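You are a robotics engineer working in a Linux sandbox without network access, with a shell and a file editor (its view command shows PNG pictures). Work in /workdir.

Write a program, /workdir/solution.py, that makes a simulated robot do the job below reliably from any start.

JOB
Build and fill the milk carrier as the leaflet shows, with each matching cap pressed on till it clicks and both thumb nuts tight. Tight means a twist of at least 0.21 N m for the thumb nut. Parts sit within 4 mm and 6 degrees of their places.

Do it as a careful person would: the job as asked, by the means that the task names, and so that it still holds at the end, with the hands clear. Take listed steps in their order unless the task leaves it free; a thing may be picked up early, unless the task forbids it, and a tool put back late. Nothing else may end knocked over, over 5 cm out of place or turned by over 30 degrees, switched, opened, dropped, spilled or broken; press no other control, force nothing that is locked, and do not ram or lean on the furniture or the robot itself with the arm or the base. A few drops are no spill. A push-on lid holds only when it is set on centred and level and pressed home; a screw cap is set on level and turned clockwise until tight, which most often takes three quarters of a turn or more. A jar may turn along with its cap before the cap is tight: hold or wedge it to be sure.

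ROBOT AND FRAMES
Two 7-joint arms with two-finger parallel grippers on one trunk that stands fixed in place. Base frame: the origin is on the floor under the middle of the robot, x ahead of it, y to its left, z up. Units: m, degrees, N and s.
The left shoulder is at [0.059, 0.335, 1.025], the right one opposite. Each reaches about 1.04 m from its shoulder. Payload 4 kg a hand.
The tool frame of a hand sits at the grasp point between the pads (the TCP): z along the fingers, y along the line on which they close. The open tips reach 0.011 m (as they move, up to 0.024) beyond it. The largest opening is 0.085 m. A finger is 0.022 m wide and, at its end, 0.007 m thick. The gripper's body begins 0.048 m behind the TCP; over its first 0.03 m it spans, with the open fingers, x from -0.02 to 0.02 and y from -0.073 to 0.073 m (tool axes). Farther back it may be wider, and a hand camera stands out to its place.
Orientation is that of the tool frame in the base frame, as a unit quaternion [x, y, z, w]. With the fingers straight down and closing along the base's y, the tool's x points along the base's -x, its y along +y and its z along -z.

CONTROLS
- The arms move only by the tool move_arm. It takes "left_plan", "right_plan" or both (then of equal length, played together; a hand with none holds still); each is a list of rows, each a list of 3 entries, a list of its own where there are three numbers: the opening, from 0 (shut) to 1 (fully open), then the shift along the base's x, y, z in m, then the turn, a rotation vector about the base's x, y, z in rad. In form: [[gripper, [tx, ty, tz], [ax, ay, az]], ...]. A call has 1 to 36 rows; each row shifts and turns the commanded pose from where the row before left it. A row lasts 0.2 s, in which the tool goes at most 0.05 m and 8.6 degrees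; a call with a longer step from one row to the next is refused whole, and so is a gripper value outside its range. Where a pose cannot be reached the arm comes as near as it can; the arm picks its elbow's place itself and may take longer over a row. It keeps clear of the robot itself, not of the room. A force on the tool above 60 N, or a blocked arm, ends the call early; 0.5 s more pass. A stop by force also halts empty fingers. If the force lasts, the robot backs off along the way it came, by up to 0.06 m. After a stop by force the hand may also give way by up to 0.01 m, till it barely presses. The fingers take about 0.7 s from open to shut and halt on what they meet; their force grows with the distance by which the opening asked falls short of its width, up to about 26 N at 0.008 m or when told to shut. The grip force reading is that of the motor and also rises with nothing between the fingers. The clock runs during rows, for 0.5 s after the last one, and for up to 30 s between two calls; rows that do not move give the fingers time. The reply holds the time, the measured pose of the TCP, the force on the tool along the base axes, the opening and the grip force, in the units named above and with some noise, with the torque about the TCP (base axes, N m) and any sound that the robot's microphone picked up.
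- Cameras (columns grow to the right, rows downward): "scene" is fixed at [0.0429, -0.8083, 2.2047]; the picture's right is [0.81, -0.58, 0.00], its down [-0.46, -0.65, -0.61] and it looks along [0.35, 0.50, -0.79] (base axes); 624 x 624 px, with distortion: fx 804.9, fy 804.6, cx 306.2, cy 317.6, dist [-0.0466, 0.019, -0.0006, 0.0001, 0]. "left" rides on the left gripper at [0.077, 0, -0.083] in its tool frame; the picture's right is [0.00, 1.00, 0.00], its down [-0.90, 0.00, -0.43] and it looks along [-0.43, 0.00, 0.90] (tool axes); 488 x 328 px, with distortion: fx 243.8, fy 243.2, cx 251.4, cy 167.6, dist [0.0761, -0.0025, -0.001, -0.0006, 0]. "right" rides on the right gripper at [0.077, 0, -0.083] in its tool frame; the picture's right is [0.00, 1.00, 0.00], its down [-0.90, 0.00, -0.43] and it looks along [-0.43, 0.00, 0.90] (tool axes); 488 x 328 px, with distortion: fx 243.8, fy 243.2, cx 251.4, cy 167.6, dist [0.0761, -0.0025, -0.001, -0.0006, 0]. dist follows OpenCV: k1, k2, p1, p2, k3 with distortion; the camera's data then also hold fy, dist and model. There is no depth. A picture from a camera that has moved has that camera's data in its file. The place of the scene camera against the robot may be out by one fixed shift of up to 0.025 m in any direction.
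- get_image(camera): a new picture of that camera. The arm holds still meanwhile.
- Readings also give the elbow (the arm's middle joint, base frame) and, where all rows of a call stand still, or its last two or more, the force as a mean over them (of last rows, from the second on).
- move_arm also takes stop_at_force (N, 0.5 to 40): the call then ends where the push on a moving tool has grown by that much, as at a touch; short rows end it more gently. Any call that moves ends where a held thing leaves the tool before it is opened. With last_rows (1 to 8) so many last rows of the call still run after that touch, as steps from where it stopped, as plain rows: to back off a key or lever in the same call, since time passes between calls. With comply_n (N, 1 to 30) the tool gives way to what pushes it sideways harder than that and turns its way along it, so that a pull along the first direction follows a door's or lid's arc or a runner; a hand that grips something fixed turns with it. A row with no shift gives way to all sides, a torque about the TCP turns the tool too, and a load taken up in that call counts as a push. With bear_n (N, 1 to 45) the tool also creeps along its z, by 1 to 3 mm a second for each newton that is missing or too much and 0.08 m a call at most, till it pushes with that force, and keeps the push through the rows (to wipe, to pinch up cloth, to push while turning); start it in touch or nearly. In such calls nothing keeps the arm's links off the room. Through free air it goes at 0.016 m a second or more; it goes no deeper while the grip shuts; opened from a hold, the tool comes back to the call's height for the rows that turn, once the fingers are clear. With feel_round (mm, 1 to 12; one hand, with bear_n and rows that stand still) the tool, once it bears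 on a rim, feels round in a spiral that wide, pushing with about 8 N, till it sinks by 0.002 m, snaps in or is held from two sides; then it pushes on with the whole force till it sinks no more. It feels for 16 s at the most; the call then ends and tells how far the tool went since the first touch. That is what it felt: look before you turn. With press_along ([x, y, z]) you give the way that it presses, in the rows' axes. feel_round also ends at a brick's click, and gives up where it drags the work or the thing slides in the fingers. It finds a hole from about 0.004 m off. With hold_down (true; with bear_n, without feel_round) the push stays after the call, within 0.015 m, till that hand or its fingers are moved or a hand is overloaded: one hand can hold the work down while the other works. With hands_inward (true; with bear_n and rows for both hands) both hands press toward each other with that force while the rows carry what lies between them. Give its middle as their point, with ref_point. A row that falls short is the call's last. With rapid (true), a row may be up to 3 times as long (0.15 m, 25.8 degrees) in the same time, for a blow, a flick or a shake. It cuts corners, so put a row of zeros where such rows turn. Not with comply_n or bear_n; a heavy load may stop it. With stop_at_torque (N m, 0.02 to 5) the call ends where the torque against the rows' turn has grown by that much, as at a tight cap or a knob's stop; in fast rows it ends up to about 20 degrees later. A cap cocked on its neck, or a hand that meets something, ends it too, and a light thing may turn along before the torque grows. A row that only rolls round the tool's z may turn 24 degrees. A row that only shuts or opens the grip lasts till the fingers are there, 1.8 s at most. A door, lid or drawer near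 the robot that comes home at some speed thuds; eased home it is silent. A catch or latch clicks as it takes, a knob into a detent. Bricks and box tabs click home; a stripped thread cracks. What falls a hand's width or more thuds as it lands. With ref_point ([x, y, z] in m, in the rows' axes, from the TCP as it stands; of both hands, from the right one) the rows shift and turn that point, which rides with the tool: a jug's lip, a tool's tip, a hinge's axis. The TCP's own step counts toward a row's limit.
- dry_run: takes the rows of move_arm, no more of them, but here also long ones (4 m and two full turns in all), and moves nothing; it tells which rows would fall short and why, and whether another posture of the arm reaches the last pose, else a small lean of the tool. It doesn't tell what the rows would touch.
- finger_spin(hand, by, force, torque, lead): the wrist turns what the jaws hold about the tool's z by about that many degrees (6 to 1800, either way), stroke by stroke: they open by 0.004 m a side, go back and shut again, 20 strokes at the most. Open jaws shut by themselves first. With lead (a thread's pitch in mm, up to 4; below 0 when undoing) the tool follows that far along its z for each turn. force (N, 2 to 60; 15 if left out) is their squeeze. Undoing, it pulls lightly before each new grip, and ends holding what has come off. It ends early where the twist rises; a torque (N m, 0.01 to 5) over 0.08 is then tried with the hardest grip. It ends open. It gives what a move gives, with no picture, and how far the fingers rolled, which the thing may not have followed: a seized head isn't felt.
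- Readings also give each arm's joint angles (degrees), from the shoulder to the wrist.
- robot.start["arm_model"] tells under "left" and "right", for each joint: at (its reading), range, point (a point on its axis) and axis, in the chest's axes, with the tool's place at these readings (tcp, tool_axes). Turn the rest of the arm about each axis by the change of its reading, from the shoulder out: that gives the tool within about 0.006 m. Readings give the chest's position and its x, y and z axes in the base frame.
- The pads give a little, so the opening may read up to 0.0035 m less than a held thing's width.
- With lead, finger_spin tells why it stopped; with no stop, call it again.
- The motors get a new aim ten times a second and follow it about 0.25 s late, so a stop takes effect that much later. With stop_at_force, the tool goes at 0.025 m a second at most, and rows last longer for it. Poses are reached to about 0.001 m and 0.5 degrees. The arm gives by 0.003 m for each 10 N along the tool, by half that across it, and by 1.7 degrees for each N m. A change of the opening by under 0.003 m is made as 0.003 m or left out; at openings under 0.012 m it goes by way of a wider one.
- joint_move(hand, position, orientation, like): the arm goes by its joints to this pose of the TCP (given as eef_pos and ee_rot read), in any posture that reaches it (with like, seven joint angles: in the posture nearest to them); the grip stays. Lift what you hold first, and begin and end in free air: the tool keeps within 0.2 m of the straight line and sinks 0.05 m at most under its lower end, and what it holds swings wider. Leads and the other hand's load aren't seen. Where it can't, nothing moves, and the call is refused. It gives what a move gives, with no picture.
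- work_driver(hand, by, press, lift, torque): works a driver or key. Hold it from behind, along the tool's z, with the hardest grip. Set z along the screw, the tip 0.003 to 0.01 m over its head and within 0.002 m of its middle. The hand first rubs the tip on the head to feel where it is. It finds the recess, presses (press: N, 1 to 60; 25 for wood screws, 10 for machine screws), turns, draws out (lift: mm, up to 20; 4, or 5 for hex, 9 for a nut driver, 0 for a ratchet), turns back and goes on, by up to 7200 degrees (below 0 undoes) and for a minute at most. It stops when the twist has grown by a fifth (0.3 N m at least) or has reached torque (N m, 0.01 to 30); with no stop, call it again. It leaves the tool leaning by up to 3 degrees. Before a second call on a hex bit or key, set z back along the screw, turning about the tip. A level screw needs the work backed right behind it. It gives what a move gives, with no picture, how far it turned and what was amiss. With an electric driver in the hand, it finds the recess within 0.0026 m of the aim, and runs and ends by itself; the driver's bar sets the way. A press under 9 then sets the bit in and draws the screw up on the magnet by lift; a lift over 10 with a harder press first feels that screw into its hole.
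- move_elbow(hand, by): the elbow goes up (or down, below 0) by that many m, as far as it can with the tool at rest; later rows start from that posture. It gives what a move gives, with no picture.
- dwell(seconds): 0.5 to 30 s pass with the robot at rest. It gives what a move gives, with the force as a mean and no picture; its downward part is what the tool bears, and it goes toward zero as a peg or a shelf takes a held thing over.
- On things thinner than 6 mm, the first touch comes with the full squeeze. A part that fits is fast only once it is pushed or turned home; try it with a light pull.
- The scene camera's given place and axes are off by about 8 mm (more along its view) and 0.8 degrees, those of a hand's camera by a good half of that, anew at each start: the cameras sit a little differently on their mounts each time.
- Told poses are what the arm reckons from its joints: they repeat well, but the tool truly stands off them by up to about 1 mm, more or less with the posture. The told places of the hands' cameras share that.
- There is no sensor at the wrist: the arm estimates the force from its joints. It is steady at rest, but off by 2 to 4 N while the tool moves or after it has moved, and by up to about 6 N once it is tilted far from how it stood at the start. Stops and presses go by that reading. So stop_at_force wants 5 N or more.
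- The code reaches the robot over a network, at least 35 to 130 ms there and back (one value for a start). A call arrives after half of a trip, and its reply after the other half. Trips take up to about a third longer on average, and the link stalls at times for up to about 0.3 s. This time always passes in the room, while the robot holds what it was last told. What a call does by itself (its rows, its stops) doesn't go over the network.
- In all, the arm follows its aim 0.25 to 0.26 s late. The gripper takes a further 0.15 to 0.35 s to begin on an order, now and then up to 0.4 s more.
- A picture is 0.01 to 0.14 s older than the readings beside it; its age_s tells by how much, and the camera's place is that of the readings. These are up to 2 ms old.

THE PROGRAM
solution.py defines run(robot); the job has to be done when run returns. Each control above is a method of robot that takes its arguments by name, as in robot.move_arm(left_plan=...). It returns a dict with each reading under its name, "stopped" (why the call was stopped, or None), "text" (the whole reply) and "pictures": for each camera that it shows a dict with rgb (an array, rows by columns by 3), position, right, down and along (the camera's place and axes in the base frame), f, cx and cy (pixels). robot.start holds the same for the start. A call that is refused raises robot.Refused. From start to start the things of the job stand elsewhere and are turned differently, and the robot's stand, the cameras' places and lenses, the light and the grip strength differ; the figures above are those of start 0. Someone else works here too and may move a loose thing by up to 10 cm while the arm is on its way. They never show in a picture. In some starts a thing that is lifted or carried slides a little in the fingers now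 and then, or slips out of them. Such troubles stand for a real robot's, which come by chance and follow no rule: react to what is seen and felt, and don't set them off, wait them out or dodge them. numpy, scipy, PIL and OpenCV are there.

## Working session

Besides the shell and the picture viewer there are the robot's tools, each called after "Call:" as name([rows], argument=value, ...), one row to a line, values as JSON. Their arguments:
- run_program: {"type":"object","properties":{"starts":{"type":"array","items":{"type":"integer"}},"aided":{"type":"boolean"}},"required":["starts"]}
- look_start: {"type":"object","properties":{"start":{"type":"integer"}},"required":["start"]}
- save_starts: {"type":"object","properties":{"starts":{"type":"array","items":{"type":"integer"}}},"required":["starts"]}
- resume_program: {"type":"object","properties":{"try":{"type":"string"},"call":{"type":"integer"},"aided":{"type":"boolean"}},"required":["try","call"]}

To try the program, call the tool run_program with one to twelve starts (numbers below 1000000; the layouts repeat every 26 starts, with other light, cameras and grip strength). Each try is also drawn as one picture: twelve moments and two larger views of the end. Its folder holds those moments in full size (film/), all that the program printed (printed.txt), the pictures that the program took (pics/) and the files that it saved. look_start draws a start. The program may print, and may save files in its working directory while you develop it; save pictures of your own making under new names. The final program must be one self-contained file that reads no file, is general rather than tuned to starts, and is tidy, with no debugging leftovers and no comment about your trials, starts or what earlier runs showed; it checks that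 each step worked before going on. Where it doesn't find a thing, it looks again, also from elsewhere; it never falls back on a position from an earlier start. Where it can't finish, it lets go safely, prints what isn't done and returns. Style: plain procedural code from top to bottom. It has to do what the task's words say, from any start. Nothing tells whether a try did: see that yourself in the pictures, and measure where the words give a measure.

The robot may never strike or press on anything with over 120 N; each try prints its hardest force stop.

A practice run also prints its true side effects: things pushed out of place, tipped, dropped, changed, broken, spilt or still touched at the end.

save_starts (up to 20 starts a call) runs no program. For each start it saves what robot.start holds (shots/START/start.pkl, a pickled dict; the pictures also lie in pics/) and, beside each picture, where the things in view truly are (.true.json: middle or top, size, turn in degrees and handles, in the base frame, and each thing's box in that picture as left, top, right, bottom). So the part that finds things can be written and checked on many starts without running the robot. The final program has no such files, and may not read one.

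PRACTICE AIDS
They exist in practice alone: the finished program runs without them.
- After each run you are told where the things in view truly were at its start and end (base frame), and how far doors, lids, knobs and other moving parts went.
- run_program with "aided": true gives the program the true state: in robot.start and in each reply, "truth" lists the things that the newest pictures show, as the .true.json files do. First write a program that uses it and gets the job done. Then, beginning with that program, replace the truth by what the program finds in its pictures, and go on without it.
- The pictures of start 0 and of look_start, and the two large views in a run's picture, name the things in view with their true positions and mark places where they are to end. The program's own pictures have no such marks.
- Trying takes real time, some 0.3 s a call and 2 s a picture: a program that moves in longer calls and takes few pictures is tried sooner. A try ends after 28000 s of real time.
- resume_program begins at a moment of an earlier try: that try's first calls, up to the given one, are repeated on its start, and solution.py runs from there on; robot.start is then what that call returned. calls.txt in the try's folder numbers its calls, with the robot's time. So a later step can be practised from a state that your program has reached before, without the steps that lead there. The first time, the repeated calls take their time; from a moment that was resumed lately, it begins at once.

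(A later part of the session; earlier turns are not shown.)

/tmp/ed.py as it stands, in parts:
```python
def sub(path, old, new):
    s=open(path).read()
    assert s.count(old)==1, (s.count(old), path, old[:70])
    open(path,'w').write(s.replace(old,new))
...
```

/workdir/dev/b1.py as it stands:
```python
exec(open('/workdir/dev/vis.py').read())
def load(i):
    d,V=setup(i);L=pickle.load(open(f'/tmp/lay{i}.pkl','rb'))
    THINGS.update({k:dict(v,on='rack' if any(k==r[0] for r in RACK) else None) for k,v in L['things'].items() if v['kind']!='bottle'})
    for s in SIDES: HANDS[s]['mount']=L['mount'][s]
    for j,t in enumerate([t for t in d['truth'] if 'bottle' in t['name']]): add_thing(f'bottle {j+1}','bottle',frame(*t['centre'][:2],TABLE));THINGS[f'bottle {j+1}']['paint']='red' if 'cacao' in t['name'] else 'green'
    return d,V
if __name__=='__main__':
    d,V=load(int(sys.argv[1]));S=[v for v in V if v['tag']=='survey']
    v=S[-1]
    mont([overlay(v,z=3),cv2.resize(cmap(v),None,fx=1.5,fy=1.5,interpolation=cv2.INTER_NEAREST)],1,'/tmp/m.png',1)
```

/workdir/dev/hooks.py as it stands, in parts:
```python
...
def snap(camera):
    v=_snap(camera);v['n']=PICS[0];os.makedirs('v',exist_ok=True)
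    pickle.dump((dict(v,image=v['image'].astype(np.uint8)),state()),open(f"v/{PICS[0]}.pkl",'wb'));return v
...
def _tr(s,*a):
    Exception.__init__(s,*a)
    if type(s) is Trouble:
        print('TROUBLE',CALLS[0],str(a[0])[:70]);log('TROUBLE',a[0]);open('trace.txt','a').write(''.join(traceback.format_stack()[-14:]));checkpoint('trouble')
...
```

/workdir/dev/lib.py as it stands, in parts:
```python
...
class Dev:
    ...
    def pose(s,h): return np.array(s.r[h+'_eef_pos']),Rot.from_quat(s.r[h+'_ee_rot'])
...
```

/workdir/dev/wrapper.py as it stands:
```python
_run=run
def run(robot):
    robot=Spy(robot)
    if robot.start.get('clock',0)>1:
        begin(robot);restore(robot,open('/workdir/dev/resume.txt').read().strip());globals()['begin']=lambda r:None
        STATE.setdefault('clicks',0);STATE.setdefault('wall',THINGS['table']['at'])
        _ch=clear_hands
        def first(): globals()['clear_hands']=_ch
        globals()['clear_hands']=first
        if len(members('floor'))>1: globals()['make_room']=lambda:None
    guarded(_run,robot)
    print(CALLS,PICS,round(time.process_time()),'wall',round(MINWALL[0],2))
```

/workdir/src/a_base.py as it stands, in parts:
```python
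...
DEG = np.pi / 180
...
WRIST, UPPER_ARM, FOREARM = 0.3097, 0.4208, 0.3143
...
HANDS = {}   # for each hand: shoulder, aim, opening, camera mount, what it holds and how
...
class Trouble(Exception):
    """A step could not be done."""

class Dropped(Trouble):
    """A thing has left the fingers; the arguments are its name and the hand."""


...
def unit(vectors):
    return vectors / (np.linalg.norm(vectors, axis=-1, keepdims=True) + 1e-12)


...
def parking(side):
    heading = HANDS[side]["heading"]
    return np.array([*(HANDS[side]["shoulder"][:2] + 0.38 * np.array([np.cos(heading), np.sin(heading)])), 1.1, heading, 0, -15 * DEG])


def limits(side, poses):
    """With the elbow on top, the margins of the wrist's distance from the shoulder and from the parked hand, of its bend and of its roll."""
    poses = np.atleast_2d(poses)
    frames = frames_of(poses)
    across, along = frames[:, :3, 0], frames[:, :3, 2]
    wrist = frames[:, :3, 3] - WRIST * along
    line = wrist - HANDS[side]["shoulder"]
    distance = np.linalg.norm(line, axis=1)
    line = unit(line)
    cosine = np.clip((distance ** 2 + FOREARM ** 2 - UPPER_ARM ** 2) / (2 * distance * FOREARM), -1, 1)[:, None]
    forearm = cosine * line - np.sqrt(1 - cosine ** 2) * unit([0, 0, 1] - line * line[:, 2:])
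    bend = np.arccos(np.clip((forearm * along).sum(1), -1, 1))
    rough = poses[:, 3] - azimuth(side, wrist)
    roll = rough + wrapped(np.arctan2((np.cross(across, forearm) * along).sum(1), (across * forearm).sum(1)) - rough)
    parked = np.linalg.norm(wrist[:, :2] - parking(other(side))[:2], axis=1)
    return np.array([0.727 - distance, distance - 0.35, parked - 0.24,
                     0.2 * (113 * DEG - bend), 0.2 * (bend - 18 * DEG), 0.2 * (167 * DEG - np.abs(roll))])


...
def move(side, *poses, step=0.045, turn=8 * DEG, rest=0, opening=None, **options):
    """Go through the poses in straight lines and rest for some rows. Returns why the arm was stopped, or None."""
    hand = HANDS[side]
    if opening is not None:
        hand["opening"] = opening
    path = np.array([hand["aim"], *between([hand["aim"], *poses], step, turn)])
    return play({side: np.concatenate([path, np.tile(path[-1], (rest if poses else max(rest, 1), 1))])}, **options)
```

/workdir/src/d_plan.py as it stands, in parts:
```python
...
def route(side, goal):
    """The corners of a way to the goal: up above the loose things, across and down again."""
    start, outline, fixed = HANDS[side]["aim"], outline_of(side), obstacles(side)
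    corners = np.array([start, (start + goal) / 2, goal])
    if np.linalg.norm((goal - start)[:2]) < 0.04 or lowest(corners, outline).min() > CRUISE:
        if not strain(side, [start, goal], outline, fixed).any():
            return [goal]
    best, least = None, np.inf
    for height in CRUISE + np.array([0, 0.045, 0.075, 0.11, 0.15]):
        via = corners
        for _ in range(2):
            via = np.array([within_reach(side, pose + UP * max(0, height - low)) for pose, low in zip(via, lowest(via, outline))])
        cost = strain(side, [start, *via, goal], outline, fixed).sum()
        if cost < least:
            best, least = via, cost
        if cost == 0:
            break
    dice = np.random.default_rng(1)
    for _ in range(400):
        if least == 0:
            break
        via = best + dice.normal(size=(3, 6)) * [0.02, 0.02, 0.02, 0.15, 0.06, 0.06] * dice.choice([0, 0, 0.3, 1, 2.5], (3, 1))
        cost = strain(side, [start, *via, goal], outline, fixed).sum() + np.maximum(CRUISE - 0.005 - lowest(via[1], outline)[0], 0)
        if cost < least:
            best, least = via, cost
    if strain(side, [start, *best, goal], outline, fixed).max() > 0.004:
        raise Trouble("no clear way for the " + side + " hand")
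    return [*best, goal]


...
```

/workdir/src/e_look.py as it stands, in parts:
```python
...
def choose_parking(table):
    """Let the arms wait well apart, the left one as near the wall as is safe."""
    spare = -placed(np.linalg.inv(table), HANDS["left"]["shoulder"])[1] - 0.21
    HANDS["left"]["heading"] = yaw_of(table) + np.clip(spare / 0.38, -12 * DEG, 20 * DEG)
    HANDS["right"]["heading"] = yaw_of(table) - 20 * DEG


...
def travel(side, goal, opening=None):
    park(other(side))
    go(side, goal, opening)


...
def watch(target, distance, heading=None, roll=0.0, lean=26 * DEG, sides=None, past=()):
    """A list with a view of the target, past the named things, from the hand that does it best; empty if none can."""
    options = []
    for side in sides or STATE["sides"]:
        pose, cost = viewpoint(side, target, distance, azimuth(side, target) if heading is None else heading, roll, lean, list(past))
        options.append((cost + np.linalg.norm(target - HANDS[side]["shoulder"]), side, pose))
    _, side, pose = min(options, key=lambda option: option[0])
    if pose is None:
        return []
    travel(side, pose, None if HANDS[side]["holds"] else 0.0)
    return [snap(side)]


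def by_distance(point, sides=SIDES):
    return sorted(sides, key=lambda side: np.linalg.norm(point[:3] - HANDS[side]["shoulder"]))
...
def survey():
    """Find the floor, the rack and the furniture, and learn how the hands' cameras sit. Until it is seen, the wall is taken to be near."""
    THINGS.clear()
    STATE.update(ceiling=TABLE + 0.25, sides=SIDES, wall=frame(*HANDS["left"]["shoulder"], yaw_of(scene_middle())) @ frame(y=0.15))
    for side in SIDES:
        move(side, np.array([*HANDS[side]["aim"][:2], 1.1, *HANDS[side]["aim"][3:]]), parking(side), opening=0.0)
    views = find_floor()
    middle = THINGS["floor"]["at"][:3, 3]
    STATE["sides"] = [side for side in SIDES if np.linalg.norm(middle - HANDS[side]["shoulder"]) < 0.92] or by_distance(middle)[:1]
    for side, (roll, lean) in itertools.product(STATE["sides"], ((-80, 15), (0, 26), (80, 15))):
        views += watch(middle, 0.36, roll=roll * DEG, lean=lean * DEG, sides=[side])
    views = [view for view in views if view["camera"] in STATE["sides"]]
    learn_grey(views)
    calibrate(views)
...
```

```bash
cd /workdir; cat dev/make.py dev/head.py dev/lg.sh; cat dev/sim.py
```

```text
In -45 layouts left arm reaches floor only at full stretch (paths between must be reach-checked).
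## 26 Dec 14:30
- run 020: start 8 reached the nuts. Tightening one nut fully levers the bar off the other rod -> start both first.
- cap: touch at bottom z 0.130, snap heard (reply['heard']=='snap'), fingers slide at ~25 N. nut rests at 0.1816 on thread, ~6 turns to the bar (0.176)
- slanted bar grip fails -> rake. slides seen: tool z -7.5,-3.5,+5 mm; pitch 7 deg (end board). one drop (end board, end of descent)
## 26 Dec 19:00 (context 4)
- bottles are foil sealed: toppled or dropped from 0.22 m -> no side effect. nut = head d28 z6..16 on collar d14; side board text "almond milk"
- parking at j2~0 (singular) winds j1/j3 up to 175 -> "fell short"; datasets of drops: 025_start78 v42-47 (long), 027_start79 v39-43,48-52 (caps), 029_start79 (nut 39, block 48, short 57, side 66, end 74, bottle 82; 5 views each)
import sys,glob,re
parts=[open(f).read().strip('\n') for f in sorted(glob.glob('/workdir/src/*.py'))]
text='\n\n\n'.join(parts)+'\n'
if len(sys.argv)>1:
    text+='\n\n'+open('/workdir/dev/hooks.py').read()+'\n'+open('/workdir/dev/wrapper.py').read()
    for extra in sys.argv[2:]: text+='\n'+open(extra).read()
open('/workdir/solution.py','w').write(text)
print(len(text.splitlines()),'lines')
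import glob
_keep=globals().get('run')
for _f in sorted(glob.glob('/workdir/src/*.py'))+['/workdir/dev/hooks.py']: exec(compile(open(_f).read(),_f,'exec'))
run=_keep
#!/bin/bash
# lg.sh RUN FROM TO [all]: compact log between calls
f=/workdir/runs/$1/log.txt
awk -v a=$2 -v b=$3 '{n=$1; gsub(/[^0-9]/,"",n); if ($0 ~ /^ *\[[0-9]+ t/) cur=n+0} cur>=a && cur<=b' $f | { if [ -z "$4" ]; then grep -v "^   \[" ; else cat; fi; } | sed 's/move_arm //; s/stop_at_force/saf/; s/ez1.*wall ...../ /; s/(.* hand): the force.*//; s/sig \[[^]]*\] //; s/, /,/g; s/-0\.0\b/0/g; s/\.0\b//g' | cut -c1-170
# kinematic simulator: python3 dev/sim.py first last [seed]
import sys
ARGS=sys.argv[1:];__name__='sim'
exec(open('/workdir/dev/b1.py').read())
import traceback
NOTES=[];COUNT={};REAL={k:globals()[k] for k in ('tool','reading','read_pose')}
def tool(side): return frame_of(HANDS[side]['aim'])
def reading(side,name): return np.array(HANDS[side]['opening']) if name=='opening' else np.zeros(7)
def read_pose(side): return HANDS[side]['aim'].copy()
def play(paths,**o):
    for side,path in paths.items():
        hand=HANDS[side];fine=np.vstack([path[0],between(path,0.01,4*DEG)])
        r=reach(side,fine).min()
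        if r<-0.008 and len(paths)==1 and COUNT.get('live'): NOTES.append(f"reach{r*1000:.0f}:{COUNT.get('now')}")
        if COUNT.get('live') and hand['opening']>0 or hand['holds']:
            g=room(fine,hand_boxes(hand['hold'].width if hand['holds'] else hand['opening']),boxes_but(hand['holds'],COUNT.get('now'),'floor')).min()
            if g<-0.0015: NOTES.append(f"hit{g*1000:.0f}:{COUNT.get('now')}")
        hand['aim']=path[-1]
        if hand['holds']: THINGS[hand['holds']]['at']=tool(side)@hand['grip']
    COUNT['rows']=COUNT.get('rows',0)+max(map(len,paths.values()))
def snap(c): return {}
def locate(*a): return True
def refresh(v): return False
def look_at_load(*a): pass
def is_held(s): return True
def elbow_room(s): return 1
def mind_elbow(s): pass
def press_on(side,seat): lower(side,seat,0);return True
def push_home(side,seat): lower(side,seat,0);return True
def spin(side,name,*a): HANDS[side].update(holds=None,opening=0.042);THINGS[name]['at']=frame(z=-0.002)@THINGS[name]['at'];return True
def wrap(name,before):
    f=globals()[name]
    def g(*a,**k): before(*a,**k);return f(*a,**k)
    globals()[name]=g
def _take(n,c):
    COUNT['now']=n
    if c['merit']<0.004: NOTES.append(f"low{c['merit']*1000:.0f}:{n}")
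    if c['hold'].turns==(90,): NOTES.append('across')
wrap('take',_take)
wrap('set_aside',lambda n,*a,**k:NOTES.append('A'+str(k.get('depth',''))+':'+n.replace(' ','')))
wrap('shift_floor',lambda *a:NOTES.append('F'))
wrap('tighten',lambda n:COUNT.update(now=n))
_cs=choose_slide
def choose_slide(*a):
    COUNT['now']='bar 1';r=_cs(*a)
    if r: NOTES.append('rake' if r[-1] else 'PUSH')
    return r
_lr=low_route;ROUTES=[]
def low_route(side,goal):
    t=time.process_time();r=_lr(side,goal);COUNT['lrt']=max(COUNT.get('lrt',0),time.process_time()-t)
    if r is None: NOTES.append('HIGH:'+HANDS[side]['holds'].replace(' ',''))
    else:
        g=HANDS[side]['grip'];p=evenly(r,0.016);ROUTES.append((HANDS[side]['holds'],frames_of(p)@g,lowest(p,g@model_of(HANDS[side]['holds'])['boxes'])-TABLE,{n:dict(t) for n,t in THINGS.items()}))
    return r
def scatter(seed):
    rng=np.random.default_rng(seed);T=THINGS['table']['at']
    for n in rng.permutation(loose_things())[:int(ARGS[3]) if len(ARGS)>3 else 2]:
        old=THINGS[n]['at']
        for _ in range(100):
            d=rng.uniform(0.04,0.1)*np.exp(2j*np.pi*rng.random())
            THINGS[n]['at']=frame(d.real,d.imag)@old@frame(yaw=rng.uniform(-.4,.4))
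            b=np.linalg.inv(T)@boxes_of([n])[0]
            if gaps(boxes_of([n])[None],np.concatenate([boxes_but(n,'table'),boxes_of(['table'])[:1]]))[0]>0.015 and b[0,3]-abs(b[0,:3]).sum()>0.02 and b[0,3]<0.42 and min(np.linalg.norm((THINGS[n]['at'][:3,3]-HANDS[s]['shoulder'])[:2]) for s in SIDES)<max(0.8,min(np.linalg.norm((old[:3,3]-HANDS[s]['shoulder'])[:2]) for s in SIDES)): break
        else: THINGS[n]['at']=old
def start(i,seed=None):
    fake={k:globals()[k] for k in REAL};globals().update(REAL);d,V=load(i);globals().update(fake);NOTES.clear();COUNT.clear()
    m=THINGS['floor']['at'][:3,3];T=THINGS['table']['at']
    STATE.update(ceiling=CRUISE,survey=[v for v in V if v['tag']=='survey'],wall=T,sides=[s for s in SIDES if np.linalg.norm(m-HANDS[s]['shoulder'])<0.92] or by_distance(m)[:1])
    choose_parking(T)
    for s in SIDES: HANDS[s].update(aim=parking(s),opening=0.0)
    for t in THINGS.values(): t.setdefault('on',None)
    for n in named('cap'):
        if not THINGS[n].get('paint'): THINGS[n]['paint']='red' if [THINGS[m].get('paint') for m in named('cap')].count('red')<2 else 'green'
    if seed is not None: scatter(seed*100+i)
    COUNT['live']=True
if ARGS and ARGS[0]!='-':
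  for i in ([int(a) for a in ARGS[0].split(',')] if ',' in ARGS[0] else range(int(ARGS[0]),26,int(ARGS[1]))):
    t=time.process_time();start(i,int(ARGS[2]) if len(ARGS)>2 else None);res='ok'
    for attempt in range(2):
        try:
            if attempt: clear_hands()
            make_room();NOTES.append('|');build();clear_hands();break
        except Trouble as e:
            res='TROUBLE';NOTES.append(f'<{e} @{COUNT.get("now")} {[f.name for f in traceback.extract_tb(sys.exc_info()[2])][-4:]}>')
            pickle.dump((THINGS,{s:dict(h,hold=None) for s,h in HANDS.items()}),open(f'/tmp/simfail{i}.pkl','wb'))
    print(i,res,f"{time.process_time()-t:.0f}s lr{COUNT.get('lrt',0):.1f}",' '.join(dict.fromkeys(NOTES)),flush=True)
```

```bash
cd /workdir && cat > /tmp/e.py <<'EOF'
exec(open('/workdir/dev/ed.py').read())
sub(A,"0.38 * np.array([np.cos(heading), np.sin(heading)])), 1.1, heading, 0, -15 * DEG])","0.41 * np.array([np.cos(heading), np.sin(heading)])), 1.04, heading, 0, 0])")
sub(A,'''"""With the elbow on top, the margins of the wrist's distance from the shoulder and from the parked hand, of its bend and of its roll."""''',
'''"""With the elbow on top, the margins of the wrist's distance from the shoulder and from the parked hand, of the upper arm's rise and of the wrist's bend and roll."""''')
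sub(A,'''    parked = np.linalg''','''    upper = distance[:, None] * line - FOREARM * forearm
    rise = np.arctan2(upper[:, 2], (upper[:, :2] * unit(line[:, :2])).sum(1))
    parked = np.linalg''')
sub(A,"parked - 0.24,\n","parked - 0.24, 0.2 * (83 * DEG - rise),\n")
sub(E,"spare / 0.38","spare / 0.41")
sub(E,"move(side, np.array([*HANDS[side][\"aim\"][:2], 1.1, *HANDS[side][\"aim\"][3:]]), parking(side), opening=0.0)","move(side, np.array([*HANDS[side][\"aim\"][:2], 1.04, *HANDS[side][\"aim\"][3:]]), parking(side), opening=0.0)")
sub(E,'''    travel(side, pose, None if HANDS[side]["holds"] else 0.0)
    return [snap(side)]''','''    try:
        travel(side, pose, None if HANDS[side]["holds"] else 0.0)
    except Blocked:
        return []
    return [snap(side)]''')
sub(A,'''class Dropped(Trouble):''','''class Blocked(Trouble):
    """There is no clear way to a pose."""


class Dropped(Trouble):''')
sub(D,'raise Trouble("no clear way','raise Blocked("no clear way')
EOF
python3 /tmp/e.py; cat dev/ed.py | head -12; cat dev/sim2.sh; sed -i 's/if type(s) is Trouble:/if type(s) in (Trouble,Blocked):/' dev/hooks.py; timeout 560 python3 dev/sim.py 0,8,15 2>&1 | tail -5
```

```text
def sub(path, old, new):
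    s=open(path).read()
    assert s.count(old)==1, (s.count(old), path, old[:70])
    open(path,'w').write(s.replace(old,new))
def between(path, first, last, new):
    """replace from the start of `first` up to (not including) `last`; last None = end of file"""
    s=open(path).read()
    assert s.count(first)==1, (s.count(first), first)
    i=s.index(first); j=len(s) if last is None else s.index(last,i)
    open(path,'w').write(s[:i]+new+s[j:])
A,B,C,D,E,F,G=['/workdir/src/'+n+'.py' for n in 'a_base b_models c_vision d_plan e_look f_handle g_build'.split()]
#!/bin/bash
cd /workdir; export OMP_NUM_THREADS=1
python3 dev/sim.py 0 2 $@ > /tmp/s0.txt 2>&1 &
python3 dev/sim.py 1 2 $@ > /tmp/s1.txt 2>&1
wait
cat /tmp/s0.txt /tmp/s1.txt | sort -n | cut -c1-420 | tail -40
0 ok 76s lr2.8 A:cap4 A:nut2 F rake | HIGH:bottle2
8 ok 62s lr3.8 | HIGH:endboard2 HIGH:sideboard2 HIGH:bottle2 A:nut2
15 ok 55s lr2.6 A:bottle2 | HIGH:longdivider
```

```bash
cd /workdir && python3 dev/make.py dev
```

```text
2252 lines
```

Call:
run_program(starts=[78], aided=true)

```text
start 78: the program ran to its end; ended at 1426 s after 568 calls; force stops 0; side effects: none; picture: runs/030_start78/film.png
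truly, at the start (base frame, m): carrier floor middle [0.697, 0.019, 0.844], turned -92.0 degrees; end board middle [0.756, 0.425, 0.835], turned -91.0 degrees; side board middle [0.753, 0.334, 0.78], turned -1.0 degrees; short divider middle [0.751, 0.228, 0.775], turned -91.0 degrees; freezer block middle [0.607, -0.35, 0.792], turned 117.0 degrees; end board middle [0.754, 0.377, 0.835], turned -91.0 degrees; side board middle [0.752, 0.3, 0.78], turned -1.0 degrees; short divider middle [0.75, 0.196, 0.775], turned -91.0 degrees; freezer block middle [0.765, -0.275, 0.792], turned -89.0 degrees; long divider middle [0.751, 0.264, 0.775], turned -1.0 degrees; handle bar middle [0.826, 0.037, 0.748], turned -89.0 degrees; plain milk bottle middle [0.693, -0.352, 0.81], turned 51.0 degrees; cacao milk bottle middle [0.706, -0.207, 0.81], turned 111.0 degrees; cacao milk bottle middle [0.617, -0.241, 0.81], turned 54.0 degrees; plain milk bottle middle [0.804, -0.158, 0.81], turned -90.0 degrees; thumb nut middle [0.549, -0.106, 0.748], turned -88.0 degrees
truly, at the end (base frame, m): carrier floor middle [0.603, 0.025, 0.844], turned -86.0 degrees; end board middle [0.598, 0.113, 0.833], turned 94.0 degrees; side board middle [0.535, 0.021, 0.792], turned -86.0 degrees; short divider middle [0.605, 0.008, 0.787], turned -86.0 degrees; freezer block middle [0.568, 0.022, 0.809], turned 94.0 degrees; end board middle [0.609, -0.063, 0.833], turned -86.0 degrees; side board middle [0.672, 0.029, 0.792], turned -86.0 degrees; short divider middle [0.601, 0.044, 0.787], turned -86.0 degrees; freezer block middle [0.639, 0.028, 0.809], turned -86.0 degrees; long divider middle [0.603, 0.025, 0.787], turned -86.0 degrees; handle bar middle [0.603, 0.025, 0.924], turned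 -86.0 degrees; plain milk bottle middle [0.564, 0.073, 0.827], turned 114.0 degrees; cacao milk bottle middle [0.572, -0.028, 0.827], turned -170.0 degrees; cacao milk bottle middle [0.636, 0.078, 0.827], turned 117.0 degrees; plain milk bottle middle [0.643, -0.022, 0.827], turned -21.0 degrees; thumb nut middle [0.596, 0.133, 0.94], turned -165.0 degrees
FA bar 1 97
DROP bottle 1 352 z 35
FS bottle 1 357
FA bottle 1 361
[568] [125] 144 wall 0.19
```

```bash
cd /workdir; grep -E "SLID|snap|torque asked|TROUBLE" runs/030_start78/log.txt | cut -c1-150 | sed 's/pos.*wall//' ; dev/lg.sh 030_start78 346 366 a | cut -c1-150; cat runs/030_start78/printed.txt | tail -3; ls runs/030_start78
```

```text
[75 t156 p23] SLIDE [603.9, 25.1, 756.0] rot[0.0, 0.0, 3.7]
   [399 t760] move_arm left 7 {'stop_at_force': 35}  0.40  
[415 t789 p97] SLID cap 3 [0.8, -0.0, 1.6] rot[0.0, -3.8, -0.0]
   [419 t798] move_arm left 7 {'stop_at_force': 35}  0.42 
   [439 t838] move_arm right 7 {'stop_at_force': 35}  0.7
   [456 t874] move_arm left 7 {'stop_at_force': 35}  0.32 
   [547 t1269] finger_spin left 0 {'hand': 'left', 'by': 1080, 'force': 15, 'torque': 0.3, 'lead': 1.0} pos[595.4, 133.1, 957.9] F[-1.1, -1.1, -0.9] o
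   [556 t1396] finger_spin right 0 {'hand': 'right', 'by': 1080, 'force': 15, 'torque': 0.3, 'lead': 1.0} pos[610.7, -82.6, 960.0] F[-1.3, 0.9, -0.6] 
   [564 t1420] finger_spin left 0 {'hand': 'left', 'by': 1080, 'force': 15, 'torque': 0.3, 'lead': 1.0} pos[595.9, 130.9, 959.7] F[-1.6, -0.3, -1.0] o
[346 t660 p80] CHECKPOINT 346 seated bottle
[346 t660 p80] SEAT bottle [35.5,-50.5,0] rot[0,0,0]
[346 t660 p80] TAKE bottle 1 right 22.4 grip [-5.8,-1.6,144.5] rot[-175,-23,-23] to [641.6,-22.6,756] rot[0,0,63.6]
   [347 t664] right 14 {} pos[787.2,-162.6,927.2] F[-0.7,0.6,-0.8] op47.4 j[7,58,-18,37,17,71,-4]   
[348 t664 p81] align bottle 1 [81] 0.003 share 0.86 d [0.9,0.2,0] rot[0,0,0]
[348 t664 p81] align bottle 1 [81] 0.004 share 0.86 d [0,0,0] rot[0,0,0]
   [349 t666] right 10 {'saf': 8} pos[797.9,-159.6,887.6] F[-0.2,-0.6,1.9] op47.4 j[8,62,-18,37,17,68,-4]   
   [350 t668] right 2 {} pos[797.9,-159.5,887.9] F[-0.2,-0.4,1.8] op32.9 j[8,62,-18,37,17,68,-4]   
   [351 t669] right 3 {'saf': 20} pos[798.4,-159.6,899.7] F[-0.7,-0.7,-4.9] op32.9 j[8,62,-18,35,17,70,-3]   
[351 t669 p81] took True
   [352 t672] right 26 {} pos[779.4,-117.4,922.5] F[0.5,-0.2,-0.2] op0 j[10,60,-21,36,17,72,7]  stopped in row 6 (right hand): the held thing left the
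[352 t672 p81] DROPPED bottle 1 [785.3,-115.1,774.6] rot[-0.2,-0.1,12.9] floor [603,25.5,756] rot[0,0,3.6] None
[353 t673 p81] CHECKPOINT 353 dropped
   [355 t674] right 2 {} pos[779.4,-117.3,922.5] F[0.6,-0.3,-0.3] op47.4 j[10,60,-21,35,17,72,7]   
   [356 t676] right 5 {} pos[770.3,-122.6,961.3] F[0,0.3,-0.9] op47.4 j[9,57,-21,34,16,76,7]   
[357 t676 p83] FIND SETTLED bottle 1
   [358 t678] right 8 {} pos[725.4,-95.9,990.4] F[0.7,-0.8,-1.6] op0 j[7,42,-27,66,27,51,36]   
   [360 t682] right 16 {} pos[745.6,-164.8,990.7] F[0,0.6,0] op0 j[9,40,-8,66,5,49,-54]   
[361 t682 p85] align bottle 1 [83,84,85] 0.003 share 0.23 d [-1.5,-0.4,0] rot[0,0,0]
[361 t682 p85] align bottle 1 [83,84,85] 0.003 share 0.18 d [2.6,-0.2,0] rot[0,0,0]
[361 t682 p85] align bottle 1 [83,84,85] 0.003 share 0.16 d [-0.3,0,0] rot[0,0,0]
[361 t682 p85] align bottle 1 [83,84,85] 0.003 share 0.17 d [-0.6,-0.3,0] rot[0,0,0]
[361 t682 p85] align bottle 1 [83,84,85] 0.003 share 0.21 d [-0.3,0,0] rot[0,0,0]
[361 t682 p85] align bottle 1 [83,84,85] 0.003 share 0.19 d [0.4,0,0] rot[0,0,0]
[361 t682 p85] align bottle 1 [83,84,85] 0.003 share 0.22 d [0.6,0.9,0] rot[0,0,0]
[361 t682 p85] align bottle 1 [83,84,85] 0.003 share 0.20 d [0.3,-0.5,0] rot[0,0,0]
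[361 t682 p85] FIND AGAIN bottle 1
   [362 t687] right 9 {} pos[751.7,-124.7,941.5] F[0.8,-0.9,-0.4] op0 j[8,45,-18,66,18,45,-11]   
[363 t687 p86] search bottle 2 [] 0.0s
   [364 t690] right 10 {} pos[728.6,-81.6,933.7] F[1.2,-1,0.5] op0 j[8,49,-29,61,30,55,39]   
[365 t690 p87] search bottle 2 [[802,-145]] 0.1s
[365 t690 p87] settled [801.6,-144.6,740] rot[0,0,0] 3s
[365 t690 p87] TAKE bottle 1 right 22.4 grip [-5.8,-1.6,144.5] rot[-175,-23,-23] to [641.6,-22.6,756] rot[0,0,63.6]
   [366 t695] right 16 {} pos[785.7,-149.2,922.6] F[-0.7,0,-0.3] op47.4 j[9,59,-18,37,16,70,-5]   
FS bottle 1 357
FA bottle 1 361
[568] [125] 144 wall 0.19
calls.txt
ck
film
film.png
log.txt
pics
printed.txt
solution.py
v
```

Call:
run_program(starts=[81,82,8])

```text
start 81: the program ran to its end; ended at 771 s after 477 calls; force stops 0; side effects: carry cap2 on the floor; picture: runs/031_start81/film.png
truly, at the start (base frame, m): carrier floor middle [0.718, -0.091, 0.844], turned -86.0 degrees; end board middle [0.705, 0.333, 0.835], turned -102.0 degrees; side board middle [0.687, 0.244, 0.78], turned -12.0 degrees; short divider middle [0.665, 0.14, 0.775], turned -102.0 degrees; freezer block middle [0.679, -0.439, 0.792], turned 2.0 degrees; end board middle [0.695, 0.286, 0.835], turned -102.0 degrees; side board middle [0.68, 0.211, 0.78], turned -12.0 degrees; short divider middle [0.659, 0.109, 0.775], turned -102.0 degrees; freezer block middle [0.517, -0.092, 0.792], turned -112.0 degrees; long divider middle [0.672, 0.176, 0.775], turned -12.0 degrees; handle bar middle [0.854, -0.038, 0.748], turned -97.0 degrees; plain milk bottle middle [0.627, -0.284, 0.81], turned 5.0 degrees; cacao milk bottle middle [0.77, -0.391, 0.81], turned -37.0 degrees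; cacao milk bottle middle [0.582, -0.395, 0.81], turned 68.0 degrees; plain milk bottle middle [0.521, -0.486, 0.81], turned -41.0 degrees; thumb nut middle [0.582, -0.119, 0.748], turned 149.0 degrees
truly, at the end (base frame, m): carrier floor middle [0.604, -0.07, 0.844], turned -86.0 degrees; end board middle [0.598, 0.018, 0.833], turned 94.0 degrees; side board middle [0.536, -0.075, 0.792], turned -86.0 degrees; short divider middle [0.606, -0.088, 0.787], turned -86.0 degrees; freezer block middle [0.639, -0.067, 0.809], turned 94.0 degrees; end board middle [0.61, -0.158, 0.833], turned -86.0 degrees; side board middle [0.673, -0.065, 0.792], turned -86.0 degrees; short divider middle [0.604, -0.052, 0.787], turned -86.0 degrees; freezer block middle [0.519, 0.283, 0.753], turned -102.0 degrees; long divider middle [0.605, -0.07, 0.787], turned -86.0 degrees; handle bar middle [0.825, -0.03, 0.748], turned -108.0 degrees; plain milk bottle middle [0.627, -0.284, 0.81], turned 5.0 degrees; cacao milk bottle middle [0.77, -0.391, 0.81], turned -37.0 degrees; cacao milk bottle middle [0.582, -0.395, 0.81], turned 68.0 degrees; plain milk bottle middle [0.521, -0.486, 0.81], turned -41.0 degrees; thumb nut middle [0.684, -0.36, 0.748], turned 75.0 degrees
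DROP block 2 339 z 49
FS block 2 344
FA block 2 353
TROUBLE 374 the block was not found again
FA cap 2 382
TROUBLE 402 the cap was not found again
FA block 2 410
TROUBLE 436 the block was not found again
FA cap 2 446
TROUBLE 476 the cap was not found again
Not finished: the cap was not found again. Not in place: 1 x block, 4 x bottle, 4 x cap, 1 x bar, 2 x nut. The thumb nuts are not known to be tight.
[477] [96] 98 wall 0.11

start 82: the program ran to its end; ended at 941 s after 625 calls; force stops 0; side effects: none; picture: runs/031_start82/film.png
truly, at the start (base frame, m): carrier floor middle [0.703, -0.03, 0.844], turned -90.0 degrees; end board middle [0.712, 0.362, 0.835], turned -90.0 degrees; side board middle [0.712, 0.271, 0.78], turned 0.0 degrees; short divider middle [0.712, 0.165, 0.775], turned -90.0 degrees; freezer block middle [0.876, -0.352, 0.792], turned 8.0 degrees; end board middle [0.712, 0.314, 0.835], turned -90.0 degrees; side board middle [0.712, 0.237, 0.78], turned 0.0 degrees; short divider middle [0.712, 0.133, 0.775], turned -90.0 degrees; freezer block middle [0.548, -0.04, 0.792], turned 99.0 degrees; long divider middle [0.712, 0.201, 0.775], turned 0.0 degrees; handle bar middle [0.848, -0.032, 0.748], turned -85.0 degrees; plain milk bottle middle [0.71, -0.242, 0.81], turned 12.0 degrees; cacao milk bottle middle [0.532, -0.351, 0.81], turned -94.0 degrees; cacao milk bottle middle [0.735, -0.329, 0.81], turned 101.0 degrees; plain milk bottle middle [0.857, -0.214, 0.81], turned -87.0 degrees; thumb nut middle [0.621, -0.232, 0.748], turned -72.0 degrees
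truly, at the end (base frame, m): carrier floor middle [0.604, -0.039, 0.844], turned -86.0 degrees; end board middle [0.61, -0.127, 0.833], turned -86.0 degrees; side board middle [0.672, -0.033, 0.792], turned -86.0 degrees; short divider middle [0.605, -0.057, 0.787], turned -86.0 degrees; freezer block middle [0.876, -0.352, 0.792], turned 8.0 degrees; end board middle [0.598, 0.049, 0.833], turned 95.0 degrees; side board middle [0.536, -0.045, 0.792], turned -86.0 degrees; short divider middle [0.722, 0.165, 0.775], turned -88.0 degrees; freezer block middle [0.644, -0.412, 0.792], turned 60.0 degrees; long divider middle [0.604, -0.039, 0.787], turned -86.0 degrees; handle bar middle [0.808, -0.041, 0.748], turned -70.0 degrees; plain milk bottle middle [0.71, -0.242, 0.81], turned 12.0 degrees; cacao milk bottle middle [0.532, -0.351, 0.81], turned -94.0 degrees; cacao milk bottle middle [0.735, -0.329, 0.81], turned 101.0 degrees; plain milk bottle middle [0.857, -0.214, 0.81], turned -87.0 degrees; thumb nut middle [0.621, -0.232, 0.748], turned -72.0 degrees
DROP side board 2 213 z 99
FS side board 2 218
DROP side board 1 234 z 73
FS side board 1 239
FA side board 1 273
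FA rack 306
TROUBLE 400 the short divider could not be seated
TROUBLE 474 the short divider could not be seated
TROUBLE 548 the short divider could not be seated
TROUBLE 622 the short divider could not be seated
Not finished: the short divider could not be seated. Not in place: 1 x short divider, 2 x block, 4 x bottle, 4 x cap, 1 x bar, 2 x nut. The thumb nuts are not known to be tight.
[625] [156] 127 wall 0.14

start 8: the program ran to its end; ended at 1071 s after 629 calls; force stops 0; side effects: none; picture: runs/031_start8/film.png
truly, at the start (base frame, m): carrier floor middle [0.405, -0.589, 0.844], turned -135.0 degrees; end board middle [0.706, -0.318, 0.835], turned -137.0 degrees; side board middle [0.639, -0.38, 0.78], turned -47.0 degrees; short divider middle [0.561, -0.451, 0.775], turned -137.0 degrees; freezer block middle [0.111, -0.663, 0.792], turned -4.0 degrees; end board middle [0.671, -0.351, 0.835], turned -137.0 degrees; side board middle [0.614, -0.403, 0.78], turned -47.0 degrees; short divider middle [0.537, -0.473, 0.775], turned -137.0 degrees; freezer block middle [0.193, -0.558, 0.792], turned 149.0 degrees; long divider middle [0.587, -0.427, 0.775], turned -47.0 degrees; handle bar middle [0.426, -0.784, 0.748], turned 44.0 degrees; plain milk bottle middle [0.072, -0.873, 0.81], turned -10.0 degrees; cacao milk bottle middle [0.038, -0.745, 0.81], turned -135.0 degrees; cacao milk bottle middle [0.27, -0.758, 0.81], turned -137.0 degrees; plain milk bottle middle [0.272, -0.932, 0.81], turned 118.0 degrees; thumb nut middle [0.358, -0.413, 0.748], turned -123.0 degrees
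truly, at the end (base frame, m): carrier floor middle [0.405, -0.589, 0.844], turned -135.0 degrees; end board middle [0.467, -0.526, 0.833], turned 45.0 degrees; side board middle [0.356, -0.54, 0.792], turned 45.0 degrees; short divider middle [0.393, -0.602, 0.787], turned -135.0 degrees; freezer block middle [0.431, -0.613, 0.809], turned 46.0 degrees; end board middle [0.343, -0.651, 0.833], turned -135.0 degrees; side board middle [0.455, -0.637, 0.792], turned 46.0 degrees; short divider middle [0.417, -0.576, 0.787], turned -134.0 degrees; freezer block middle [0.38, -0.563, 0.809], turned -134.0 degrees; long divider middle [0.405, -0.589, 0.787], turned -135.0 degrees; handle bar middle [0.406, -0.588, 0.924], turned -135.0 degrees; plain milk bottle middle [0.415, -0.528, 0.827], turned 95.0 degrees; cacao milk bottle middle [0.344, -0.599, 0.827], turned -165.0 degrees; cacao milk bottle middle [0.467, -0.579, 0.827], turned 179.0 degrees; plain milk bottle middle [0.395, -0.65, 0.827], turned -151.0 degrees; thumb nut middle [0.358, -0.413, 0.748], turned -123.0 degrees
DROP bottle 2 234 z 25
FS bottle 2 239
FA bottle 2 243
DROP nut 1 407 z 87
FS nut 1 412
FA nut 1 420
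FA nut 1 426
FA nut 1 434
FA nut 1 442
FA nut 1 448
TROUBLE 456 the nut was not found again
FA nut 1 462
FA nut 1 472
FA nut 1 480
FA nut 1 486
FA nut 1 494
FA nut 1 504
TROUBLE 512 the nut was not found again
FA nut 1 518
FA nut 1 526
FA nut 1 536
FA nut 1 546
FA nut 1 552
FA nut 1 558
FA nut 1 566
TROUBLE 574 the nut was not found again
FA nut 1 580
FA nut 1 590
FA nut 1 596
FA nut 1 606
FA nut 1 612
FA nut 1 620
TROUBLE 628 the nut was not found again
Not finished: the nut was not found again. Not in place: 2 x nut. The thumb nuts are not known to be tight.
[629] [201] 128 wall 0.17
```

```bash
cd /workdir; dev/lg.sh 031_start81 333 341 a | cut -c1-160; python3 dev/raw.py 2 2 150 480 200 480 031_start81/$(grep DROPPED runs/031_start81/log.txt | sed 's/.* p\([0-9]*\)\].*/\1/' | awk '{print $1+1}') ; cat dev/raw.py
```

```text
   [334 t605] left 3 {} pos[524.5,374.6,879.9] F[0.1,0.7,-0.5] op38 j[15,33,26,98,-11,52,-75]   
[335 t605 p73] align block 2 [73] 0.003 share 0.91 d [-0.2,0,0] rot[0,0,0]
   [336 t608] left 10 {'saf': 8} pos[524.2,377.7,838.8] F[0.3,1.1,-0.5] op38 j[13,36,24,101,-12,46,-74]   
   [337 t610] left 2 {} pos[524.4,378,839.1] F[0.6,1.2,-0.3] op25.7 j[13,36,24,100,-12,46,-74]   
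   [338 t611] left 3 {'saf': 20} pos[524.4,378.3,851.7] F[0.5,0.3,-3.5] op25.7 j[14,35,25,100,-12,48,-74]   
[338 t611 p73] took True
   [339 t615] left 11 {} pos[595.4,269.1,888.5] F[-0.7,0.6,-1.1] op15.8 j[20,39,19,82,-8,59,-69]   
[339 t615 p73] DROPPED block 2 [596,271.6,789.4] rot[-0.1,0.3,-112.5] floor [604.4,-70.1,756] rot[0,0,3.8] None
[340 t616 p73] CHECKPOINT 340 dropped
# raw.py zoom cols x0 x1 y0 y1 RUN/n ... : raw crops of stored views
import sys;a=sys.argv[1:];exec(open('/workdir/dev/off.py').read())
z=float(a[0]);x0,x1,y0,y1=map(int,a[2:6]);ims=[]
for s in a[6:]:
    r,n=s.split('/');v=loadv(r,int(n));ims.append(cv2.resize(np.clip(v['image'][y0:y1,x0:x1,::-1]*1.3,0,255).astype(np.uint8),None,fx=z,fy=z,interpolation=cv2.INTER_CUBIC))
mont(ims,int(a[1]),'/tmp/m.png',1,labels=[s.split('start')[1] for s in a[6:]])
```

View /workdir/runs/031_start81/film.png

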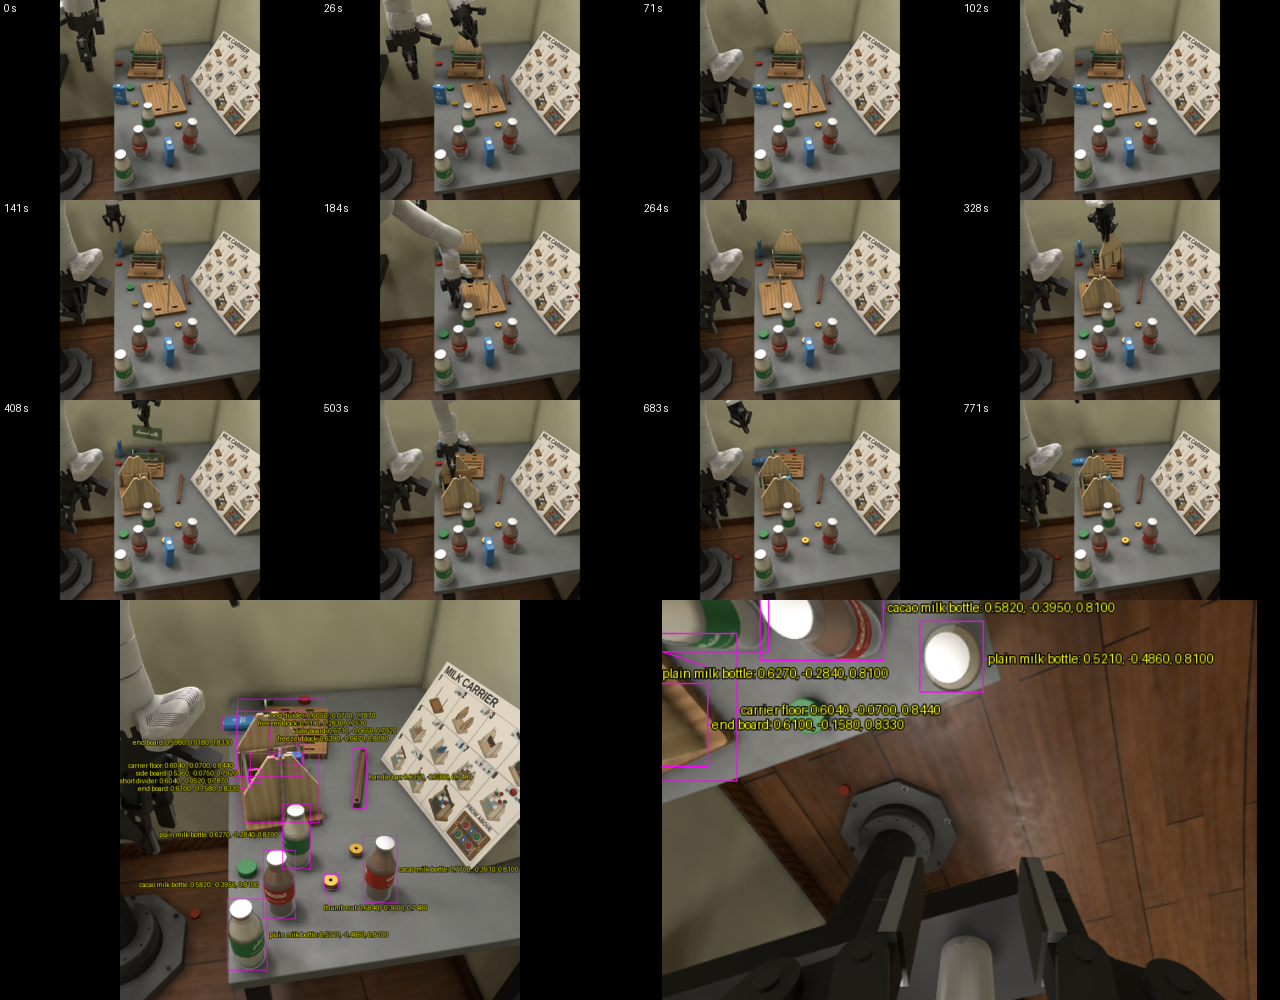

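```bash
cd /workdir && dev/lg.sh 031_start82 208 345 | grep -v "^.*align.*0.003 share 0\.[0-4]" | grep -vE "CHECK|steered|part |align floor" | cut -c1-150 | head -60
```

```text
[209 t379 p45] align rack [45] 0.003 share 0.69 d [-0.3,0.1,0] rot[0,0,0.1]
[212 t385 p45] took True
[213 t387 p45] DROPPED side board 2 [709,272,839.3] rot[0.3,-0.1,0] floor [604.2,-38.1,756] rot[0,0,3.7] None
[218 t392 p47] FIND SETTLED side board 2
[225 t400 p49] align side board 2 [47,48,49] 0.003 share 0.69 d [-0.1,-0.7,0] rot[0,0,-0.1]
[225 t400 p49] align side board 2 [47,48,49] 0.003 share 0.69 d [-0.2,-0.7,0] rot[0,0,-0.4]
[225 t400 p49] align side board 2 [47,48,49] 0.003 share 0.59 d [0.3,-0.7,0] rot[0,0,-0.2]
[225 t400 p49] align side board 2 [47,48,49] 0.003 share 0.51 d [0.1,-0.5,0] rot[0,0,0]
[225 t400 p49] settled [714.9,281.2,744] rot[0,0,0] 13s
[225 t400 p49] TAKE side board 1 left 20.6 grip [-4.2,0,64.7] rot[179.3,0,15.7] to [673,-33.7,756] rot[0,0,-86.3]
[230 t418 p51] align rack [51] 0.003 share 0.72 d [0.1,-0.3,0] rot[0,0,0]
[233 t424 p51] took True
[234 t427 p51] DROPPED side board 1 [710.6,244.5,812.8] rot[1.3,0,-5.3] floor [604.2,-38.1,756] rot[0,0,3.7] None
[239 t431 p53] FIND SETTLED side board 1
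[247 t442 p55] align side board 1 [53,54,55] 0.003 share 0.87 d [1.5,0.7,0] rot[0,0,-0.7]
[247 t442 p55] align side board 1 [53,54,55] 0.003 share 0.75 d [1.2,0.6,0] rot[0,0,-0.6]
[247 t442 p55] align side board 1 [53,54,55] 0.003 share 0.62 d [0.7,0.5,0] rot[0,0,-0.8]
[247 t442 p55] align side board 1 [53,54,55] 0.003 share 0.63 d [0.8,0,0] rot[0,0,-0.4]
[247 t442 p55] align side board 1 [53,54,55] 0.003 share 0.86 d [-0.5,0.8,0] rot[0,0,1.3]
[247 t442 p55] align side board 1 [53,54,55] 0.003 share 0.65 d [-1.4,0.5,0] rot[0,0,1.2]
[247 t442 p55] align side board 1 [53,54,55] 0.003 share 0.53 d [0.3,-0.1,0] rot[0,0,-0.3]
[247 t442 p55] align side board 1 [53,54,55] 0.003 share 0.74 d [-0.9,0.6,0] rot[0,0,1.4]
[247 t442 p55] settled [714.1,237.2,744] rot[0,0,0.1] 10s
[247 t442 p55] TAKE side board 2 left 19.8 grip [-4.2,0,64.7] rot[179.3,0,15.7] to [673,-33.7,756] rot[0,0,-86.3]
[252 t457 p57] align side board 2 [57] 0.003 share 0.72 d [-1,0.1,0] rot[0,0,0.3]
[255 t463 p57] took True
[267 t490 p60] align side board 2 [60] 0.003 share 0.84 d [-1.8,-0.1,0] rot[0,0,0.1]
[268 t492 p60] SEAT side board [-69,0,0] rot[0,0,90]
[268 t492 p60] TAKE side board 1 left 23.7 grip [-2.1,0,64.7] rot[179.8,0,7.9] to [535,-43.4,756] rot[0,0,-86]
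[273 t499 p62] align side board 1 [62] 0.012 share 0.40 d [1.7,7,0] rot[0,0,0.4]
[273 t499 p62] FIND AGAIN side board 1
[275 t501 p63] align side board 1 [63] 0.003 share 1.00 d [-0.3,-0.2,0] rot[0,0,-0.7]
[275 t501 p63] align side board 1 [63] 0.003 share 0.73 d [-0.3,-2.1,0] rot[0,0,2.3]
[275 t501 p63] align side board 1 [63] 0.003 share 0.58 d [0.6,1.6,0] rot[0,0,-2.6]
[275 t501 p63] align side board 1 [63] 0.003 share 0.72 d [-0.7,-0.6,0] rot[0,0,-0.1]
[275 t501 p63] align side board 1 [63] 0.003 share 0.64 d [-0.6,-1.7,0] rot[0,0,2]
[275 t501 p63] align side board 1 [63] 0.003 share 0.78 d [-1,0.3,0] rot[0,0,-1]
[275 t501 p63] align side board 1 [63] 0.003 share 0.74 d [-0.6,0.9,0] rot[0,0,5.6]
[275 t501 p63] align side board 1 [63] 0.003 share 0.61 d [0.8,-2.8,0] rot[0,0,-0.4]
[275 t501 p63] took False
[275 t501 p63] TAKE side board 1 left 23.7 grip [-2.1,0,64.7] rot[179.8,0,7.9] to [535,-43.4,756] rot[0,0,-86]
[279 t506 p65] align side board 1 [65] 0.003 share 0.68 d [-4.7,0.4,0] rot[0,0,0]
[282 t512 p65] took True
[300 t542 p68] align side board 1 [68] 0.003 share 0.92 d [0.5,-0.1,0] rot[0,0,-0.1]
[301 t543 p68] SEAT short divider [0,-18,0] rot[0,0,0]
[301 t543 p68] TAKE short divider 2 left 18.2 grip [21.9,0,54.6] rot[179.8,0,7.9] to [605.8,-56.7,756] rot[0,0,4]
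[306 t551 p70] align rack [70] 0.012 share 0.42 d [0.2,11.7,0] rot[0,0,0.1]
[306 t551 p70] FIND AGAIN rack
[309 t555 p71] align rack [71] 0.003 share 0.75 d [-0.1,0.2,0] rot[0,0,0]
[309 t555 p71] align rack [71] 0.003 share 0.75 d [-0.1,0.2,0] rot[0,0,-0.8]
[309 t555 p71] align rack [71] 0.003 share 0.75 d [-0.1,0.2,0] rot[0,0,0.9]
[309 t555 p71] align rack [71] 0.003 share 0.75 d [1.9,0.1,0] rot[0,0,-1.6]
[309 t555 p71] align rack [71] 0.003 share 0.76 d [-2.1,0.1,0] rot[0,0,1.7]
[309 t555 p71] align rack [71] 0.003 share 0.75 d [2,2.1,0] rot[0,0,-2.5]
[309 t555 p71] took False
[309 t555 p71] TAKE short divider 2 left 18.3 grip [21.9,0,54.6] rot[179.8,0,7.9] to [605.8,-56.7,756] rot[0,0,4]
[313 t560 p73] align rack [73] 0.003 share 0.59 d [0.3,-0.1,0] rot[0,0,0.1]
[316 t567 p73] took True
[329 t589 p76] align short divider 2 [76] 0.003 share 1.00 d [-0.6,0,0] rot[0,0,0.2]
[330 t590 p76] SEAT short divider [0,18,0] rot[0,0,0]
```

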